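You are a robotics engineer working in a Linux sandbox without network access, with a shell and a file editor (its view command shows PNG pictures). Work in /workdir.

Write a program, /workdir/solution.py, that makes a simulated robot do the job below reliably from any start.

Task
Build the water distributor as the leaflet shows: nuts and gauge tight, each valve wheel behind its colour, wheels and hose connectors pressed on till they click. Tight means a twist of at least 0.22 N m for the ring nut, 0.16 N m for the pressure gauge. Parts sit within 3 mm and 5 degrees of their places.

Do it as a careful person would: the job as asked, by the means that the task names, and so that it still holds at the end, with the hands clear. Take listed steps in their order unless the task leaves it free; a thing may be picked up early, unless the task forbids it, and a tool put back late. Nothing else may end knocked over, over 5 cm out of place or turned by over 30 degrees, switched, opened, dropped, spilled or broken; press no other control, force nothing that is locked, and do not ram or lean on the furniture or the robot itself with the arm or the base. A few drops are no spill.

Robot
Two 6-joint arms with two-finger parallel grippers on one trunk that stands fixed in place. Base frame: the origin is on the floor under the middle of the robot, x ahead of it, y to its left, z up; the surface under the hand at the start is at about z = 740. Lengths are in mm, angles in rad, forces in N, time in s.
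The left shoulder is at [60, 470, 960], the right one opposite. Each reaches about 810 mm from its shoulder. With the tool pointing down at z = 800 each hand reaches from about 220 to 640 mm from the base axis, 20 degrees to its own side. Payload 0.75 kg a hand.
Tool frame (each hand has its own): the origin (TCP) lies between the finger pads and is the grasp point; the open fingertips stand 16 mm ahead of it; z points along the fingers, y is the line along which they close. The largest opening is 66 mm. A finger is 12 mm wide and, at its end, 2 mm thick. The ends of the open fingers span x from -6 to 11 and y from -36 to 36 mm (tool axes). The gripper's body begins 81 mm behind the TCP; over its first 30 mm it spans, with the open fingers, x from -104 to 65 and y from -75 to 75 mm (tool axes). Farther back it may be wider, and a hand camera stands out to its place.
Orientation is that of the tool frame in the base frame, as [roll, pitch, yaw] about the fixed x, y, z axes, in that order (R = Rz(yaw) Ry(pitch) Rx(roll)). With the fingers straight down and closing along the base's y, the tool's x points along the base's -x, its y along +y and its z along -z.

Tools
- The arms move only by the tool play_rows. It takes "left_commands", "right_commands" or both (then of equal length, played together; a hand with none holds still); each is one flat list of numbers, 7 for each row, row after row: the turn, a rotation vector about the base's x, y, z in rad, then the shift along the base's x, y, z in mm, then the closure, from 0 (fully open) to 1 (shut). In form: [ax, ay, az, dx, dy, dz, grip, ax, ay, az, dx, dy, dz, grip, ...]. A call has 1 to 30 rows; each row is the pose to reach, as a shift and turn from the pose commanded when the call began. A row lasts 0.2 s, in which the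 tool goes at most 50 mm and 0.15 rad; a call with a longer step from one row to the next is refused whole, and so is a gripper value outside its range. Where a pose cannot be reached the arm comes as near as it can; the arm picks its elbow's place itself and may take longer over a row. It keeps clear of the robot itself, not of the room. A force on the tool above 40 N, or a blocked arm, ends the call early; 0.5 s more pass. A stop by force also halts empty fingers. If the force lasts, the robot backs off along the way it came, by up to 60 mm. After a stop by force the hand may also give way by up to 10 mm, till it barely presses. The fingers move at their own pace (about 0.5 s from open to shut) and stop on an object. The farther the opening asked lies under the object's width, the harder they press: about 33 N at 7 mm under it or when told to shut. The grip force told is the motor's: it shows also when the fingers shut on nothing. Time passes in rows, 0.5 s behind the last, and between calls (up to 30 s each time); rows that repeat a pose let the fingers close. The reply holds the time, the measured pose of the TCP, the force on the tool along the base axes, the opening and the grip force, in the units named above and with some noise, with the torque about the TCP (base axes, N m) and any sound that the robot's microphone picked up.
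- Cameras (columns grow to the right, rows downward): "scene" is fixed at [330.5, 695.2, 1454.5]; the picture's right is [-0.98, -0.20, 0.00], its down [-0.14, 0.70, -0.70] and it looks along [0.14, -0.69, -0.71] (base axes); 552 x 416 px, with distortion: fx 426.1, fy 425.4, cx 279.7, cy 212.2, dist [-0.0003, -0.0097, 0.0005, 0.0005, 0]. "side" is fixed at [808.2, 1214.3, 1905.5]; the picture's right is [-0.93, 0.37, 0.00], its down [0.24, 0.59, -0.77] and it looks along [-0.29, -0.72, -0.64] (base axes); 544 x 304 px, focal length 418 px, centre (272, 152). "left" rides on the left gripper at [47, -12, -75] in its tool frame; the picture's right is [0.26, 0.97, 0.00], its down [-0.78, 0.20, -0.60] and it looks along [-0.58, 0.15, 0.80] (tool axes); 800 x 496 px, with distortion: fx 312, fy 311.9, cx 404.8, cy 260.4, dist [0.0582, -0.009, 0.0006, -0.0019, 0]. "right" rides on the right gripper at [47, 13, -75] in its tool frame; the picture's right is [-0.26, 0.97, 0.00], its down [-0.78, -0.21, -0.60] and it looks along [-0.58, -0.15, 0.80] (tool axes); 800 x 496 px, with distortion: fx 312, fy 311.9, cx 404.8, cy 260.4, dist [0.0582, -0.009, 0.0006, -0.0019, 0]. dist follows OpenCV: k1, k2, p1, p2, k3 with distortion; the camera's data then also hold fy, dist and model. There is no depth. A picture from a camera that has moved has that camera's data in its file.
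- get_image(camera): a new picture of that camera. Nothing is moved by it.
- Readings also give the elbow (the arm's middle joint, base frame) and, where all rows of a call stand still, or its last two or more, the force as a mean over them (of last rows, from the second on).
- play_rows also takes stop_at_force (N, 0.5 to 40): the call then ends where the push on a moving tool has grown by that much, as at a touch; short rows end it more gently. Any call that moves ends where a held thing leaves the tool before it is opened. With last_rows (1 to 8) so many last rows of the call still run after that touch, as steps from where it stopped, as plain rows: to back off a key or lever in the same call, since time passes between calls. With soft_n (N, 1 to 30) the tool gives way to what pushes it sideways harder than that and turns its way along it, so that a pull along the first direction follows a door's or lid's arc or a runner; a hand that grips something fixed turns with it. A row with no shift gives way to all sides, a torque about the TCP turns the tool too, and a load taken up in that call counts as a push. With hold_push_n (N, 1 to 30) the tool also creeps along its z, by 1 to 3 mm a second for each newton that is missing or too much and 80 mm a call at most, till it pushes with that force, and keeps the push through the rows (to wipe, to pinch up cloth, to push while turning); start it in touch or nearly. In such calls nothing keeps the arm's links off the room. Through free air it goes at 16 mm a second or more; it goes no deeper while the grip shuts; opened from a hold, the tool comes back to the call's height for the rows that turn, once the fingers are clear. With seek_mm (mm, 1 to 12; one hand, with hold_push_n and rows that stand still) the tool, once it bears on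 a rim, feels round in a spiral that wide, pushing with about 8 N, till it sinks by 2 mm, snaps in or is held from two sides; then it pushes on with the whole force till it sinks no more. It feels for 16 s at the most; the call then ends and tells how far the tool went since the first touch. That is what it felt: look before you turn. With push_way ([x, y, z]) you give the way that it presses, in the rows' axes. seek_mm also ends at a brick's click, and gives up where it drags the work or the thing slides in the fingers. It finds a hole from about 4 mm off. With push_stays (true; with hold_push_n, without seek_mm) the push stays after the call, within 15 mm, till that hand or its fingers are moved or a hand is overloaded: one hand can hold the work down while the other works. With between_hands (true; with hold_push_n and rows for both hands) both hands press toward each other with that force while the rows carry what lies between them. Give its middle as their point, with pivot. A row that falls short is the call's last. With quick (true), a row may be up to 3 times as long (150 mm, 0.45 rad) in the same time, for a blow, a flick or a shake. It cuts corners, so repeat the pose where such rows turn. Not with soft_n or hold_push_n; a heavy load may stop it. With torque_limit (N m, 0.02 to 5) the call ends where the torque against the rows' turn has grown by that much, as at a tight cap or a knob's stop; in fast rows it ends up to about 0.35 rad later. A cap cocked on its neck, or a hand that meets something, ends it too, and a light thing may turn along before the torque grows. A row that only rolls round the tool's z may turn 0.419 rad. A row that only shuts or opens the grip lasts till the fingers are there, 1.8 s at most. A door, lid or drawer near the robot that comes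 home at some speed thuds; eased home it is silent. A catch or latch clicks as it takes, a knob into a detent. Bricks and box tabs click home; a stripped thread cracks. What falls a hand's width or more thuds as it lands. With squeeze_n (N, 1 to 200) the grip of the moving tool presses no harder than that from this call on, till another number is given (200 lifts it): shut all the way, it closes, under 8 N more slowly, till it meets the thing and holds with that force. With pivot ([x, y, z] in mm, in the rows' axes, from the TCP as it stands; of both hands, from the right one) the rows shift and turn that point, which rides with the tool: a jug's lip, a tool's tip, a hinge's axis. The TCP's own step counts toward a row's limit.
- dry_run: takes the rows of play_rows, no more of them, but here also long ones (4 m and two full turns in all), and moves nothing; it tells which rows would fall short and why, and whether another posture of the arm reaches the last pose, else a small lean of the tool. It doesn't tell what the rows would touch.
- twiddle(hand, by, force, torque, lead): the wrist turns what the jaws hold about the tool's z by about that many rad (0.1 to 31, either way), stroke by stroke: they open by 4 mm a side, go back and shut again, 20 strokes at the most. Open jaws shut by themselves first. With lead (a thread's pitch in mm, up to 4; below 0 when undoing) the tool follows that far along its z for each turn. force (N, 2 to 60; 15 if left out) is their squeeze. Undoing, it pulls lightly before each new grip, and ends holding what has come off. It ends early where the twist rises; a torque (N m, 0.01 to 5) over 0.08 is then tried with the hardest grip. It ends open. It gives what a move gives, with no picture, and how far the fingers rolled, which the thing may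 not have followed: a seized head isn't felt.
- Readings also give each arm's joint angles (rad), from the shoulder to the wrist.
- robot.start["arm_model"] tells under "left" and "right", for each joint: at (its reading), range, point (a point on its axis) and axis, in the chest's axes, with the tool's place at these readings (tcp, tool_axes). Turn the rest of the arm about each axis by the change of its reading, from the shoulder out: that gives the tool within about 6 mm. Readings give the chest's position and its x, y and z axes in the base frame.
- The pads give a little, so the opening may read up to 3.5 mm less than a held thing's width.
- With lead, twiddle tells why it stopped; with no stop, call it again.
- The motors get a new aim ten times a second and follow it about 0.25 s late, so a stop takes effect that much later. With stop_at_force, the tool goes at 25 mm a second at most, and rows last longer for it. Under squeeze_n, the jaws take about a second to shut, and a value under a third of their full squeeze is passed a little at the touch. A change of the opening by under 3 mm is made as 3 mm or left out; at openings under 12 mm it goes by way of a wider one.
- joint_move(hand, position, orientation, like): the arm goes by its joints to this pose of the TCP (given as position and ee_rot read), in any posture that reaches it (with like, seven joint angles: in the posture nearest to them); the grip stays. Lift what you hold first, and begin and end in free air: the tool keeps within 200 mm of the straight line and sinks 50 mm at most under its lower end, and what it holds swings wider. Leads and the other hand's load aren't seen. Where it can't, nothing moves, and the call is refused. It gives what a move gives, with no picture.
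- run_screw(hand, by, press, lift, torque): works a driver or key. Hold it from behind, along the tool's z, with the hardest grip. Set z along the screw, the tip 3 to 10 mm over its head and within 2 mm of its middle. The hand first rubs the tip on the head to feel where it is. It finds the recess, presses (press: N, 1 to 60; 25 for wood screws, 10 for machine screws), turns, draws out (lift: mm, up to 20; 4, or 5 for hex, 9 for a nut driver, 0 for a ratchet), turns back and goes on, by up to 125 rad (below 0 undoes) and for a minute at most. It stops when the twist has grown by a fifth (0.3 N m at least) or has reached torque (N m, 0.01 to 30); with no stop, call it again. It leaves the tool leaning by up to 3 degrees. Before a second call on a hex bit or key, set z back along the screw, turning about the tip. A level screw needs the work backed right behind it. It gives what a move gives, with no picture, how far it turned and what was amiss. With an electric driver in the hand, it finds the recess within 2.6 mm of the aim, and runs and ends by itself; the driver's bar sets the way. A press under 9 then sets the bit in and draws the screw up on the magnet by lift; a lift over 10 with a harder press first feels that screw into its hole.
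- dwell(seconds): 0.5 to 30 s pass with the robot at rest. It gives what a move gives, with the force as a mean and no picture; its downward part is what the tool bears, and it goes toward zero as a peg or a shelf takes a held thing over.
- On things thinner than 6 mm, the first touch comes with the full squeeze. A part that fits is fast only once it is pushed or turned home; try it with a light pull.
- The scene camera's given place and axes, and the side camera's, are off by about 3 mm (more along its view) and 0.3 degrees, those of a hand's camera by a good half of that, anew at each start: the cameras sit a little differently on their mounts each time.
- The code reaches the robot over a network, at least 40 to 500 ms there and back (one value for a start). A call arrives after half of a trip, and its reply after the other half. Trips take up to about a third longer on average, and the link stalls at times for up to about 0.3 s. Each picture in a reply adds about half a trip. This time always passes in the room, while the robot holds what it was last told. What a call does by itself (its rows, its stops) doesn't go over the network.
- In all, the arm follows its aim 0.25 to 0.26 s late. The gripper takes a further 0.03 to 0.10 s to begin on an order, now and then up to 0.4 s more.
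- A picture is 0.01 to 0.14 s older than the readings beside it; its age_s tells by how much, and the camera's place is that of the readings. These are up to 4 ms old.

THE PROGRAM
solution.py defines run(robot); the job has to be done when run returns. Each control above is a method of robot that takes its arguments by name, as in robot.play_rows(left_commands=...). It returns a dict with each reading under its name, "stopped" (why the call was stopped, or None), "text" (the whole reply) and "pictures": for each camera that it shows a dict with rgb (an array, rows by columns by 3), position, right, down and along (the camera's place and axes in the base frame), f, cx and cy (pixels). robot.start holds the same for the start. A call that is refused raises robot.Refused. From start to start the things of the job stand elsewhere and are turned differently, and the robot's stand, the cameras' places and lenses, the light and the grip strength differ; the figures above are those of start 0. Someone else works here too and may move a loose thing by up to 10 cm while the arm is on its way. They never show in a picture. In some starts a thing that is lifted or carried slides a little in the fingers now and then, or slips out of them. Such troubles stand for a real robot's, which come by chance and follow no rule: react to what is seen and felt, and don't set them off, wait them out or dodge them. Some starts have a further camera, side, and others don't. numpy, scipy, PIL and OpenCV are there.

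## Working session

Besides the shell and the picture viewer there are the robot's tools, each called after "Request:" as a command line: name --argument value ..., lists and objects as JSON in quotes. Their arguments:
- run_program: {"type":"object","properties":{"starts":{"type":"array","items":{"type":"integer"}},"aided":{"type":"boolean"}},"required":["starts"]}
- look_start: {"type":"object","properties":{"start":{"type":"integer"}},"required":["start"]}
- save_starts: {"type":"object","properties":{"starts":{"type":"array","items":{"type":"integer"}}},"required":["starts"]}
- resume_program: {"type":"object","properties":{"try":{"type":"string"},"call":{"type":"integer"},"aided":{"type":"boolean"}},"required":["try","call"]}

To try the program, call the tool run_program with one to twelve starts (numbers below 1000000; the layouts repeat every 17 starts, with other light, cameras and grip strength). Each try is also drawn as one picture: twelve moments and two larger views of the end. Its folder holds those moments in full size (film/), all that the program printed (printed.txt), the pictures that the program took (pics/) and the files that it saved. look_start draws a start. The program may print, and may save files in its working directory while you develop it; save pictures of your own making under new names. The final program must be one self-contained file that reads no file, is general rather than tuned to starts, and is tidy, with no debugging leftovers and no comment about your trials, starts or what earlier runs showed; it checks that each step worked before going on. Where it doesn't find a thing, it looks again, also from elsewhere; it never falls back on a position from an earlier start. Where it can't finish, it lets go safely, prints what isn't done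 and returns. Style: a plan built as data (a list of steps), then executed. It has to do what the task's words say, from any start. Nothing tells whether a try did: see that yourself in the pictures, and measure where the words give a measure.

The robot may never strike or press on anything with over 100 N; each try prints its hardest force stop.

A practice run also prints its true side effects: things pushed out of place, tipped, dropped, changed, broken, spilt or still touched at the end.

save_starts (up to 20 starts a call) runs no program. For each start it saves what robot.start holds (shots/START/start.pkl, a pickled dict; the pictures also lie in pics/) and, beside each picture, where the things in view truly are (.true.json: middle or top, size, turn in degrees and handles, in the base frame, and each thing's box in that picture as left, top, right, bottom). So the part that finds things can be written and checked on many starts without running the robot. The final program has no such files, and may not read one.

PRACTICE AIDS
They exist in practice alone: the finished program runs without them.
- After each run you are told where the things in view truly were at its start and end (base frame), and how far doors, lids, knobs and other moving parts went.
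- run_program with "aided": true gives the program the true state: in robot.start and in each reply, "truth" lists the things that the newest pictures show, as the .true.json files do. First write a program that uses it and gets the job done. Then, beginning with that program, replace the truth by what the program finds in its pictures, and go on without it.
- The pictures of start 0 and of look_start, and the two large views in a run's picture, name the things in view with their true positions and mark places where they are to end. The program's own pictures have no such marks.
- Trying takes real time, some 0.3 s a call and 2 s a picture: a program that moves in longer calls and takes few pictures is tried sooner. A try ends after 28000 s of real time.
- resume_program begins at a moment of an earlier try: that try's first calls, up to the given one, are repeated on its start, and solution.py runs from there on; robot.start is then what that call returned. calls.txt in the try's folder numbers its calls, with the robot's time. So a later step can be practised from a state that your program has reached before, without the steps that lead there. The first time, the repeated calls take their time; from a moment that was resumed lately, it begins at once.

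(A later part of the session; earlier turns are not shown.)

```bash
cd /workdir && cat src/40_room.py src/45_route.py src/50_bench.py
```

```text
# ---------------------------------------------------------------- room to move

CELL = 2.0
CORNER = np.array([130.0, -720.0])
CELLS = (390, 720)
RINGS = (0, 1, 2, 3, 5, 8)


def skin(corners, gap):
    """Points about `gap` apart on the surface of the convex hull of some corners."""
    points = []
    for a, b, c in corners[ConvexHull(corners).simplices]:
        n = int(max(norm(b - a), norm(c - a), norm(c - b)) / gap * 2) + 1
        points += [a + (i * (b - a) + j * (c - a)) / n for i in range(n + 1) for j in range(n + 1 - i)]
    points = np.vstack([corners, points])
    return points[np.union1d(np.unique(np.floor(points / gap), axis=0, return_index=True)[1], np.arange(len(corners)))]


def box(x, y, z):
    return np.array(list(itertools.product(x, y, z)), float)


FINGER = np.vstack([skin(BLADE, 8), skin(KNUCKLE, 10), skin(box((-3, 8), (0, 2.5), (4, 16)), 4)])
BODY = np.vstack([skin(box((-40, 20), (-77, 77), (-115, -72)), 14), skin(box((35, 65), (-34, 34), (-105, -78)), 10),
                  skin(box((-120, -60), (-27, 27), (-148, -88)), 16), skin(box((-45, 45), (-45, 45), (-235, -115)), 32)])


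@functools.cache
def hand_points(*widths):
    """Points on the hand, in the tool's frame, with the fingers at these openings."""
    return np.vstack([BODY] + [(FINGER + [0, width / 2, 0]) * [1, side, 1] for width in widths for side in (1, -1)])


def cell_of(points):
    return tuple(np.clip(np.round((points[..., k] - CORNER[k]) / CELL).astype(int), 0, CELLS[k] - 1) for k in (0, 1))


def cell_places(rows, columns, z):
    return np.stack(np.broadcast_arrays(CORNER[0] + CELL * rows, CORNER[1] + CELL * columns, z), -1)


def footprint(thing):
    """The cells that a thing covers, and its height there."""
    key = thing.p.tobytes() + thing.R.tobytes()
    if thing.notes.get("footprint", [None])[0] != key:
        middles, sizes = np.array([thing.at(s.middle) for s in thing.solids]), np.array([[s.size] for s in thing.solids])
        low, high = cell_of((middles - sizes).min(0)), cell_of((middles + sizes).max(0))
        rows, columns = np.mgrid[low[0]:high[0] + 1, low[1]:high[1] + 1].reshape(2, -1)
        sky = thing.middle + [0.01, 0.01, 3e4]
        rays = unit(cell_places(rows, columns, TABLE) - sky)
        far, _, index = cast([thing], sky, rays)
        met = index == 0
        thing.notes["footprint"] = key, (rows[met], columns[met]), sky[2] + far[met] * rays[met, 2]
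    return thing.notes["footprint"][1:]


class Relief:
    """Height map of some things, which tells how much room points have. What stands right at the place `bare` is left out."""

    def __init__(self, things, bare=None):
        height = np.zeros(CELLS, np.float32)
        for thing in things:
            cells, tops = footprint(thing)
            height[cells] = np.maximum(height[cells], tops)
        if bare is not None:
            cv2.circle(height, [int(i) for i in cell_of(bare)[::-1]], 8, 0, -1)
        self.rings = np.stack([cv2.dilate(height, cv2.getStructuringElement(cv2.MORPH_ELLIPSE, (2 * r + 1,) * 2)) for r in RINGS], -1)

    def open(self):
        return CELL * cv2.distanceTransform(np.uint8(self.rings[..., 0] == 0), cv2.DIST_L2, 5)

    def open_at(self, points):
        """How far places on the table are from the nearest thing."""
        return self.open[cell_of(points)]

    def room(self, points):
        """Distance of points from the things, up to 16 mm."""
        above = np.maximum(points[..., 2:].astype(np.float32) - self.rings[cell_of(points)], 0)
        return np.minimum(np.hypot(above, CELL * np.float32([0, 0.7, 1.5, 2.5, 4, 6.5])).min(-1), 16)

    def clearance(self, p, R, points):
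        """For each pose: the least room of these points of the tool. The fingertips may come close to the table."""
        floor, margin = TABLE - 20 * (points[:, 2] > -15), 3 * (points[:, 2] < -70)
        least = [np.zeros(0)]
        for i in range(0, len(p), 100):
            places = p[i:i + 100, None] + points @ R[i:i + 100].transpose(0, 2, 1)
            places[..., 2] -= margin
            least.append(np.minimum(self.room(places), places[..., 2] - floor).min(1))
        return np.concatenate(least)


# ---------------------------------------------------------------- ways to grip and to pass a part on

PAD = np.array([2.6, 0.0, 9.0])
TIP = box((-3, 8), (0,), (16,))
LEANS = np.arange(-60.0, 61, 4)
HEADINGS = np.arange(0.0, 360, 15)
HOVER = 50.0
GAP = 14.0
HOP = 2.5
NO_WAY = 60.0
GRIPS = {"insert": (29, 13), "nut": (10.5, 35), "gauge": (21, 41), "connector": (19, 31),
         **{f"{name} wheel": (10.5, 33) for name in COLOURS}}
STANCE = np.dtype([("arm", int), ("point", float, 3), ("heading", float), ("lean", float), ("slant", float),
                   ("sweep", float), ("rest", int), ("cost", float), ("total", float)])


def grip_point(part):
    return part.at(GRIPS[part.kind][0] * Z)


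def grip_pose(point, heading, lean):
    """The tool's pose with its pads at a point, or just so much higher that its tips clear the table."""
    R = tool(heading, lean)
    p = point - R @ PAD
    p[..., 2] = np.maximum(p[..., 2], TABLE + 2 - (R[..., 2, :] @ TIP.T).min(-1))
    return p, R


def stances(arms, point, width, relief, headings=HEADINGS):
    """For each arm, heading and lean: what it costs to have the fingers around a point."""
    found = np.zeros((len(arms), len(headings), len(LEANS)), STANCE)
    found["point"], found["heading"], found["lean"], found["cost"] = point, headings[:, None], LEANS, np.inf
    found["slant"], found["rest"] = LEANS, -1
    p, R = grip_pose(point, headings[:, None], LEANS)
    for k, arm in enumerate(arms):
        strain = np.maximum(arm.strain(p, R), arm.strain(p + HOVER * Z, R))
        ok = strain < 0.93
        room = relief.clearance(p[ok], R[ok], hand_points(width, width + GAP))
        found["arm"][k] = k
        found["cost"][k][ok] = np.where(room > 3, 2 * strain[ok] ** 2 + (7 / np.maximum(room, 3)) ** 2, np.inf)
    found["cost"] += (LEANS / 55) ** 2
    return found


def usable(found):
    found = found[np.isfinite(found["cost"])]
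    found["total"] = found["cost"]
    return found


def grasps(arms, part, relief):
    """The ways to take a part where it rests. Their slant is the tool's lean against the part's own axis."""
    tilt, foot = angle(part.axis, Z), np.degrees(np.arctan2(-part.axis[1], -part.axis[0]))
    lying = 20 < tilt < 160
    found = stances(arms, grip_point(part), GRIPS[part.kind][1], relief, foot + np.array([0, 180]) if lying else HEADINGS)
    found["slant"] -= np.array([[tilt], [-tilt]]) if lying else 180 * round(tilt / 180)
    return usable(found)


def rests(arms, kind, spots, tilt, relief, first=0):
    """The ways to set a part down at these spots, or to take it from there. Those that share a resting pose share a number."""
    found = [np.zeros(0, STANCE)]
    for number, spot in enumerate(spots):
        ways = stances(arms, np.r_[spot[:2], grip_point(resting(kind, spot, tilt))[2]], GRIPS[kind][1], relief)
        ways["cost"] += 10 / max(relief.open_at(spot) - 20, 1)
        for sign in (1, -1) if tilt else (1,):
            ways["slant"] = LEANS - sign * tilt
            ways["rest"] = first + 360 * number + (HEADINGS[:, None] + 90 - 90 * sign) % 360 * bool(tilt)
            found.append(usable(ways))
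    return np.concatenate(found)


def strokes(arms, point, width, relief):
    """The ways to turn a part clockwise, each with the sweep that suits it."""
    found = stances(arms, point, width, relief, np.arange(360.0, 0, -5))
    single = found["cost"].copy()
    total = single.copy()
    found["cost"] = np.inf
    for n in range(1, 29):
        total += np.roll(single, -n, 1)
        cost = 0.6 * total / (n + 1) + 0.4 * (single + np.roll(single, -n, 1)) + 160 / (5 * n)
        better = (cost < found["cost"]) & (n >= 6)
        found["cost"][better], found["sweep"][better] = cost[better], 5 * n
    return usable(found)


def onward(places, arm, slant):
    """What each place costs from here on, for a part that this arm holds at this slant. The table takes it a little askew."""
    off = np.abs((places["slant"] - slant + 180) % 360 - 180)
    fits = off <= np.where(places["rest"] < 0, 2.6, 8.6)
    return np.where((places["arm"] == arm) & (fits | (places["rest"] >= 0)), places["total"] + off ** 2 / 32 + NO_WAY * ~fits, np.inf)


def worth(ways, places):
    """What each way to take a part costs, with the best of the places that it leads to."""
    keys, index = np.unique(np.c_[ways["arm"], ways["slant"]], axis=0, return_inverse=True)
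    return ways["cost"] + np.array([onward(places, *key).min(initial=np.inf) for key in keys])[index.ravel()]


def relays(ends, stops):
    """The ends and the stops on the table, each with the cost of the best way from there to an end."""
    stops["total"] = np.inf
    for _ in range(3):
        best = np.full(stops["rest"].max(initial=0) + 1, np.inf)
        np.minimum.at(best, stops["rest"], worth(stops, np.r_[ends, stops]))
        stops["total"] = stops["cost"] + HOP + best[stops["rest"]]
    return np.r_[ends, stops]
# ---------------------------------------------------------------- looking and travelling

PARK = (270, 420, 960, 0, 0)
SURVEY = [(240, 260, 930, -10, 15), (490, 200, 950, -30, 35), (470, 160, 960, -50, 35), (480, 410, 910, -100, -20),
          (460, 430, 950, -110, -10), (480, 330, 960, -60, -10), (490, 20, 940, -90, 30), (390, 60, 980, -140, -25),
          (360, 220, 960, -80, -35), (340, 210, 960, -120, -40), (290, 290, 1000, -100, -35), (440, -20, 980, -10, 30),
          (430, 60, 920, 40, -15), (440, 260, 960, 10, -25), (490, 380, 890, 90, -40)]
STOCK = {"insert": 4, "nut": 4, "gauge": 1, "connector": 4, **{f"{name} wheel": 1 for name in COLOURS}}


def station(arm, x, y, z, heading, lean):
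    """A pose that is given for the left arm, mirrored for the right one."""
    side = np.sign(arm.shoulder[1])
    return np.array([x, side * y, z]), tool(side * heading, lean)


class Bench:
    """The two arms and what is known of the table."""

    def __init__(self, robot):
        state = dict(robot.start)
        self.arms = [Arm(robot, side, state) for side in ("left", "right")]
        self.base, self.leaflet, self.rack = None, None, None
        self.loose, self.seated = [], {}
        self.top = np.zeros(GRID.shape[:2], np.uint8)
        self.free = self.top > 0
        self.surveys = 0

    def things(self, *without):
        everything = [self.base, self.leaflet, self.rack, *self.seated.values(), *self.loose]
        return [thing for thing in everything if thing and thing not in without]

    def look(self, arm):
        return View(arm, arm.call("get_image", camera=arm.side)["pictures"][arm.side])

    def travel(self, arm, p, R, alone=True):
        """Go through free air by the joints, no higher than the things on the way call for."""
        for other in self.arms:
            if alone and other is not arm:
                self.park(other)
        arm.parked, arm.trim = False, np.zeros(6)
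        relief = Relief(self.things(arm.hold and arm.hold.part))
        points = np.vstack([hand_points(round(arm.width))] + ([arm.hold.points()] if arm.hold else []))
        start, goal, here = arm.motors(), arm.angles(p, R), arm.pose()[0]
        ways = []
        for lift in np.arange(0, 0.5, 0.04)[:, None] * [0, -1, 0, 0, 0, 0]:
            way = arm.arc(start + lift, goal + lift, goal) if lift.any() else arm.arc(goal)
            places, axes = (np.array(part) for part in zip(arm.pose(), *way))
            aside = np.minimum(*(np.linalg.norm((places - end)[:, :2], axis=1) for end in (here, p)))
            room = relief.clearance(places - np.minimum(aside / 3, 12)[:, None] * Z, axes, points)
            ways.append(((room - np.minimum(min(room[0], room[-1]) - 3 + aside / 3, 12)).min(), way))
            if ways[-1][0] >= 0:
                break
        lack, way = max(ways, key=lambda w: w[0])
        if lack < -7:
            raise Trouble("there is no free way for the hand")
        reply = arm.play(way, rest=2)
        if norm(arm.pose()[0] - p) > 20:
            raise Trouble(f"the hand did not arrive ({reply['stopped']})")

    def park(self, arm):
        if not arm.parked:
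            self.travel(arm, *station(arm, *PARK), alone=False)
            arm.parked = True

    def survey(self):
        """Pictures of the whole table with both hands, from other places each time."""
        shift = self.surveys and np.r_[20 * np.cos(2.4 * self.surveys) - 10, 45 * np.sin(2.4 * self.surveys), 0, 0, 0]
        self.surveys += 1
        views = []
        for arm, order in zip(self.arms, (1, -1)):
            arm.fingers(OPENING)
            for place in SURVEY[::order]:
                pose = station(arm, *np.add(place, shift))
                if arm.strain(*pose) < 1:
                    self.travel(arm, *pose)
                    views.append(self.look(arm))
        return views

    def set_up(self):
        """Calibrate the arms on the scene, find the things, and take the table as the level."""
        views = []
        for _ in range(3):
            views = views[-15:] + self.survey()
            points = calibrate(self.arms, views)
            if points is None:
                continue
            for arm in self.arms:
                arm.tint = table_tint([view for view in views if view.arm is arm])
            self.leaflet = find_leaflet(points, views)
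            self.base = self.leaflet and find_distributor(views, [self.leaflet])
            if self.base:
                break
        else:
            raise Trouble("the distributor and the leaflet were not found")
        parts = find_parts(views, self.things(), rise=3)[0]
        self.level(np.array([self.base.p] + [part.p for part in parts if part.axis[2] > 0.99 and part.notes["edges"] > 0.8]), views)
        self.take_stock(views)

    def level(self, feet, views):
        """Tilt and shift the frame so that these points, and the things that stand there, are level at the table's height."""
        middle, weight = feet.mean(0), np.ones(len(feet))
        A = np.c_[feet[:, :2] - middle[:2], weight]
        for _ in range(5):
            slope = np.linalg.solve(A.T * weight @ A + np.diag([2e3, 2e3, 0]), A.T * weight @ feet[:, 2])
            weight = 1 / (1 + ((A @ slope - feet[:, 2]) / 0.7) ** 2)
        tilt = align([-slope[0], -slope[1], 1], Z)
        shift = np.r_[middle[:2], TABLE] - tilt @ np.r_[middle[:2], slope[2]]
        for arm in self.arms:
            arm.stand = shift, tilt
        for view in views:
            view.locate()
        for thing in self.things():
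            thing.p, thing.R = tilt @ thing.p + shift, tilt @ thing.R

    def move_base(self, p, R):
        """Note a new pose of the distributor, with all that sits on it."""
        spin, origin = turn(turn_of(R @ self.base.R.T)), self.base.p
        for thing in [self.base, *self.seated.values()]:
            thing.p, thing.R = p + spin @ (thing.p - origin), spin @ thing.R

    def whole(self):
        """The distributor as one thing with the parts that are done, and the things besides."""
        done = {step: part for step, part in self.seated.items() if part.done}
        solids = self.base.solids + [Lathe(part.solids[0].profile, step.seat) for step, part in done.items()]
        whole = Thing("distributor", np.r_[self.base.p[:2], TABLE], align(self.base.axis, Z) @ self.base.R, solids)
        return whole, self.things(self.base, *done.values())

    def follow_base(self, view):
        """Follow small shifts of the distributor, as far as a view from nearby shows it."""
        whole, others = self.whole()
        p, R, match = locate(whole, view, others, 8, np.arange(-3, 3.1, 0.3))
        if match is not None and match < SEEN:
            raise Trouble("the distributor is not where it was")
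        self.move_base(p, R)

    def take_stock(self, views):
        """Find all things anew in the views of a survey."""
        self.loose, self.rack = [], None
        whole = self.whole()[0]
        if find_by_section(whole, views, [self.leaflet], 33, [GREEN, BRASS], 0.02) < 0.6:
            raise Trouble("the distributor is not seen")
        self.move_base(whole.p, whole.R)
        for step, part in list(self.seated.items()):
            others = self.things(part)
            if not part.done and Patch(best_views(views, part.middle, others, 4), part.middle, 30, others).weigh(part)[0] < 0:
                del self.seated[step]
        self.rack = find_rack(views, self.things())
        found, self.free = find_parts(views, self.things())
        for part in sorted(found, key=lambda part: -part.notes["edges"]):
            known = sum(thing.kind == part.kind for thing in self.things())
            if part.notes["edges"] > (0.8 if known >= STOCK[part.kind] else 0.6):
                self.loose.append(part)
        sure = [thing.p for thing in self.loose if thing.notes["edges"] > 0.8] + [self.base.at(x * X) for x in (-170, 170)]
        cells = np.round((np.array(sure) - GRID[0, 0])[:, 1::-1] / STEP).astype(np.int32)
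        cv2.fillConvexPoly(self.top, cv2.convexHull(np.vstack([cells, np.argwhere(self.top)[:, ::-1].astype(np.int32)])), 1)

    def spots(self, relief, count=12):
        """Free places on the table that the arms reach well; first those that both reach."""
        points = GRID[self.free & (self.top > 0)]
        reach = np.sort([np.linalg.norm((points - arm.shoulder)[:, :2], axis=1) for arm in self.arms], 0)
        room = relief.open_at(points)
        rating = np.minimum(room, 60) - np.maximum(reach[1] - 560, 0) / 5
        rating[(room < 30) | (reach[0] > 630)] = -np.inf
        chosen = []
        while len(chosen) < count and np.isfinite(rating.max(initial=-np.inf)):
            chosen.append(points[rating.argmax()])
            rating[np.linalg.norm(points - chosen[-1], axis=1) < 45 + 6 * len(chosen)] = -np.inf
        return chosen
```

```bash
cd /workdir && cat src/60_hands.py src/65_drag.py
```

```text
# ---------------------------------------------------------------- taking, carrying and setting down


class Hold:
    """A part between the pads, which centre and square it: its place and axes in the tool's frame."""

    def __init__(self, arm, part):
        self.arm, self.part = arm, part
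        self.note(*arm.pose())
        pinch = self.pinch * [1, 0, 1]
        self.R = align(self.R[:, 2], self.R[:, 2] * [1, 0, 1]) @ self.R
        self.p += pinch - self.pinch

    def note(self, p, R):
        self.p, self.R = R.T @ (self.part.p - p), R.T @ self.part.R

    def where(self):
        p, R = self.arm.pose()
        self.part.p, self.part.R = p + R @ self.p, R @ self.R
        return self.part.p

    @property
    def pinch(self):
        return self.p + GRIPS[self.part.kind][0] * self.R[:, 2]

    @property
    def slant(self):
        return float(np.degrees(np.arctan2(-self.R[0, 2], -self.R[2, 2])))

    @property
    def lost(self):
        return self.arm.width < GRIPS[self.part.kind][1] / 3

    def check(self):
        """Where the part's foot is, if it is still held."""
        if self.lost:
            raise Trouble(f"the {self.part.kind} slipped out")
        return self.where()

    def points(self):
        solid, around = self.part.solids[0], rad(np.arange(0, 360, 45))[:, None]
        return np.stack(np.broadcast_arrays(solid.r * np.cos(around), solid.r * np.sin(around), solid.z), -1).reshape(-1, 3) @ self.R.T + self.p

    def upright(self, origin, heading):
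        """The tool's pose that holds the part upright with its foot at a point."""
        R = tool(heading, self.slant)
        R = align(R @ self.R[:, 2], Z) @ R
        return origin - R @ self.p, R


def in_fingers(part, view, others):
    """A held part as a view shows it, for it may have swung and slid between the pads; None if it does not show."""
    across = view.tool[:, 1]
    swings, slides, sides = np.arange(-24, 25, 1.5), np.arange(-10, 7.1, 0.5), np.arange(-7, 7.1, 0.5)
    ways = np.array([part.axis, np.cross(across, part.axis)])
    shifts = slides[:, None, None] * ways[0] + sides[:, None] * ways[1]

    def swung(swing):
        R = turn(rad(swing) * across) @ part.R
        return Thing(part.kind, grip_point(part) - GRIPS[part.kind][0] * R[:, 2], R)

    match = np.array([edge_match(view, *some_edges(view, swung(swing), others), shifts) for swing in swings])
    (swing, *shift), best = summit(match, (swings, slides, sides), (3, 1.5, 1.0))
    seen = swung(swing)
    seen.p = seen.p + shift @ ways
    return seen if best > SEEN else None


class Hands(Bench):
    """Moves parts about."""

    def hover(self, way, alone=True):
        """Bring the open hand over the place of a grip, and look."""
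        arm = self.arms[way["arm"]]
        p, R = grip_pose(way["point"], way["heading"], way["lean"])
        if arm.width < OPENING - 3:
            arm.fingers(OPENING)
        self.travel(arm, p + (HOVER - max(way["lean"], 0) / 4) * Z, R, alone)
        return arm, self.look(arm)

    def lower(self, arm, p, R):
        """Go straight down to a pose, slowing. Tells whether the hand got there."""
        height = arm.pose()[0][2] - p[2]
        arm.play([(p + share * height * Z, R) for share in (1, 0.9, 0.7, 0.45, 0.25, 0.12, 0.05, 0.02, 0)])
        if norm(arm.pose()[0] - p) < (7 if arm.read("ft_force")[2] > 7 else 13):
            arm.settle(p, R)
        return norm(arm.pose()[0] - p) < 4.5

    def descend(self, arm, p, R):
        if not self.lower(arm, p, R):
            raise Trouble("the hand met something on its way down")

    def rise(self, arm, height=HOVER - 5):
        p, R = arm.pose()
        arm.play([(p + share * height * Z, R) for share in (0.05, 0.15, 0.35, 0.6, 0.85, 1)])

    def pinch(self, arm, width):
        """Shut the fingers. Tells whether they hold something of this width; if not, they open again."""
        arm.fingers(0)
        if abs(arm.width - width) < 3:
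            return True
        arm.fingers(max(arm.width, width) + GAP)
        return False

    def let_go(self, arm):
        """Take the load off the fingers, then open them."""
        arm.play([arm.pose()])
        arm.fingers(arm.width + GAP)
        arm.hold = None

    def pick(self, part, way):
        others, width, heading, lying = self.things(part), GRIPS[part.kind][1], way["heading"], abs(part.axis[2]) < 0.9
        for _ in range(3):
            arm, view = self.hover(way)
            p, R, match = locate(part, view, others, 10, np.arange(-15, 16, 1.5) if lying else np.zeros(1))
            if not match or match < SEEN:
                raise Trouble(f"the {part.kind} is not where it was")
            part.p, part.R = p, R
            if lying:
                heading += (np.degrees(np.arctan2(part.axis[1], part.axis[0])) - heading + 90) % 180 - 90
            arm.fingers(width + GAP)
            self.descend(arm, *grip_pose(grip_point(part), heading, way["lean"]))
            arm.hold = Hold(arm, part) if self.pinch(arm, width) else None
            self.rise(arm)
            if arm.hold:
                return arm
        raise Trouble(f"the fingers do not get hold of the {part.kind}")

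    def measure(self, arm):
        """See how the part sits in the fingers now. Returns the view, or None if that cannot be made out."""
        hold, view = arm.hold, self.look(arm)
        hold.check()
        seen = in_fingers(hold.part, view, self.things(hold.part))
        if seen:
            hold.part.p, hold.part.R = seen.p, seen.R
            hold.note(view.p, view.tool)
        return seen and view

    def sight_seat(self, view):
        if not view:
            raise Trouble("the part is not seen in the fingers")
        self.follow_base(view)

    def carry(self, arm, places):
        """Take the held part to the best of these places. On the table it is set down; over a seat it stays in the hand."""
        hold = arm.hold
        for _ in range(3):
            slant = hold.slant
            cost = onward(places, self.arms.index(arm), slant)
            if not np.isfinite(cost.min(initial=np.inf)):
                raise Trouble(f"the {hold.part.kind} sits askew in the fingers")
            place = places[cost.argmin()]
            R = tool(place["heading"], slant if place["rest"] < 0 else place["lean"])
            self.travel(arm, place["point"] + (HOVER - 5) * Z - R @ hold.pinch, R)
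            view = self.measure(arm)
            if abs(hold.slant - slant) < 5:
                break
        if place["rest"] >= 0:
            self.set_down(arm, place["point"], R)
        else:
            self.sight_seat(view)
        return place

    def set_down(self, arm, point, R):
        hold, part = arm.hold, arm.hold.part
        lowest = (np.r_[hold.points(), TIP + Z] @ R[2]).min()
        if not self.lower(arm, np.r_[(point - R @ hold.pinch)[:2], TABLE + 0.3 - lowest], R) and arm.read("ft_force")[2] < 5:
            raise Trouble("the hand does not get down to the table")
        hold.where()
        self.let_go(arm)
        tilt = min(TILTS[part.kind], key=lambda tilt: abs(tilt - angle(part.axis, Z)))
        rest = resting(part.kind, np.r_[(part.middle if tilt else part.p)[:2], TABLE], tilt, np.degrees(np.arctan2(part.axis[1], part.axis[0])))
        part.p, part.R = rest.p, rest.R
        self.rise(arm)

    def choose(self, parts, places):
        """The cheapest part to take to these places: its cost, the part, and the grip."""
        best = np.inf, None, None
        for part in parts:
            ways = grasps(self.arms, part, Relief(self.things(part)))
            cost = worth(ways, places) if len(ways) else [np.inf]
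            if min(cost) < best[0]:
                best = min(cost), part, ways[np.argmin(cost)]
        return best

    def fetch(self, kind, ends):
        """Bring a part of some kind over a seat, by way of the table where no one grip serves. Returns the arm and its stance."""
        parts, relief = [part for part in self.loose if part.kind == kind], Relief(self.things())
        if not parts or not len(ends):
            raise Trouble(f"the seat of the {kind} is out of reach" if parts else f"no {kind} is seen")
        places, stops = ends, np.zeros(0, STANCE)
        cost, part, way = self.choose(parts, places)
        for hops, tilt in enumerate(TILTS[kind][:2], 1):
            if cost > ends["cost"].min() + 1 + hops * (HOP + 3):
                stops = np.r_[stops, rests(self.arms, kind, self.spots(relief), tilt, relief, stops["rest"].max(initial=0) + 1)]
                places = relays(ends, stops)
                cost, part, way = self.choose(parts, places)
        for _ in range(6):
            if cost > NO_WAY:
                break
            arm = self.pick(part, way)
            place = self.carry(arm, places)
            if place["rest"] < 0:
                return arm, place
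            cost, part, way = self.choose([part], places)
        raise Trouble(f"no grip takes the {kind} to its seat")

    def rest_places(self, kind, relief):
        """The ways to set a part down on a free place, standing rather than lying."""
        places = np.concatenate([rests(self.arms, kind, self.spots(relief), tilt, relief) for tilt in TILTS[kind][:2]])
        places["total"] += 3 * (places["slant"] != places["lean"])
        return places
# ---------------------------------------------------------------- drawing the distributor within reach

EASY_REACH = 650.0
FULL_REACH = 670.0
OUTLINE = np.stack(np.broadcast_arrays(*np.meshgrid(np.linspace(-179, 177, 41), np.linspace(-62, 62, 14)), 0), -1).reshape(-1, 3)


class Mover(Hands):
    """Moves the distributor, where the hands could not turn its nuts."""

    def farthest(self, p, R):
        """How far the worst thread would be from the nearer shoulder."""
        threads = p + np.array(SOCKETS + [STUD]) @ R.T
        return np.min([np.linalg.norm((threads - arm.shoulder)[:, :2], axis=1) for arm in self.arms], 0).max()

    def better_place(self):
        """A pose for the distributor that is within reach and near, and the loose parts on the way there."""
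        base, fixed = self.base, Relief([thing for thing in (self.leaflet, self.rack) if thing])
        middles = np.array([part.middle for part in self.loose]).reshape(-1, 3) * [1, 1, 0] + (TABLE + 4) * Z
        choices = []
        for dx, dy, yaw in itertools.product(range(-90, 1, 6), range(-48, 49, 8), range(-9, 10, 3)):
            p, R = base.p + [dx, dy, 0], turn(rad(yaw) * Z) @ base.R
            if fixed.open_at(p + OUTLINE @ R.T).min() > 12:
                local = np.abs((middles - p) @ R)[:, :2] - [179, 62]
                blocked = np.linalg.norm(np.maximum(local, 0), axis=1) < 27
                cost = max(self.farthest(p, R) - EASY_REACH, 0) + np.hypot(dx, dy) / 4 + abs(yaw) / 2 + 5 * blocked.sum()
                choices.append((cost, p, R, list(itertools.compress(self.loose, blocked))))
        if not choices:
            raise Trouble("there is no room to draw the distributor near")
        return min(choices, key=lambda choice: choice[0])[1:]

    def shift_aside(self, part, keep_free):
        places = self.rest_places(part.kind, Relief(self.things() + [keep_free]))
        cost, part, way = self.choose([part], places)
        if cost > NO_WAY:
            raise Trouble("a part that is in the way cannot be moved")
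        self.carry(self.pick(part, way), places)

    def drag(self, p, R):
        """Hold the outer nipples, and draw them along in turn till the distributor has this pose."""
        holds = []
        for arm in self.arms:
            k = min((0, 3), key=lambda k: norm(self.base.at(NIPPLES[k]) - arm.shoulder))
            start, end = self.base.at(NIPPLES[k] - 9 * Z), p + R @ (NIPPLES[k] - 9 * Z)
            ways = stances([arm], start, 15, Relief(self.things(), start))
            ways["arm"] = self.arms.index(arm)
            ways["cost"] += 3 * arm.strain(*grip_pose(end, ways["heading"], ways["lean"])) ** 4
            ways["cost"] += 2 * np.abs(tool(ways["heading"])[..., 0] @ unit(end - start))
            way = ways.ravel()[ways["cost"].argmin()]
            if not np.isfinite(way["cost"]):
                raise Trouble("the distributor cannot be gripped")
            self.follow_base(self.hover(way, alone=not holds)[1])
            start = self.base.at(NIPPLES[k] - 9 * Z)
            arm.fingers(15 + GAP)
            self.descend(arm, *grip_pose(start, way["heading"], way["lean"]))
            if not self.pinch(arm, 15):
                raise Trouble("the fingers miss the nipple")
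            holds.append((arm, *arm.pose(), start, end - start, np.zeros(3)))
        count = int(max(norm(hold[4]) for hold in holds) / 6) + 1
        for share in np.minimum(np.arange(1, count + 5) / count, 1):
            for arm, at, axes, _, shift, pull in holds:
                arm.play([(at + share * shift, axes)], force=pull)
                pull += 0.3 * (at + share * shift - arm.pose()[0]) * [1, 1, 0]
                pull *= min(1, 13 / max(norm(pull), 1))
            if min(arm.width for arm in self.arms) < 10:
                break
        before = np.array([hold[3] for hold in holds])
        after = before + [(arm.pose()[0] - at) * [1, 1, 0] for arm, at, *_ in holds]
        for arm in self.arms:
            arm.play([arm.pose()])
        for arm in self.arms:
            self.let_go(arm)
            self.rise(arm)
            arm.fingers(OPENING)
        spin = align(before[1] - before[0], after[1] - after[0])
        self.move_base(after.mean(0) + spin @ (self.base.p - before.mean(0)), spin @ self.base.R)
        for view in [self.look(arm) for arm in self.arms] * 2:
            self.follow_base(view)

    def bring_near(self):
        if self.farthest(self.base.p, self.base.R) > FULL_REACH:
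            p, R, blocking = self.better_place()
            if self.farthest(p, R) < self.farthest(self.base.p, self.base.R) - 8:
                for part in blocking:
                    self.shift_aside(part, Thing("distributor", p, R, self.base.solids))
                self.drag(p, R)
```

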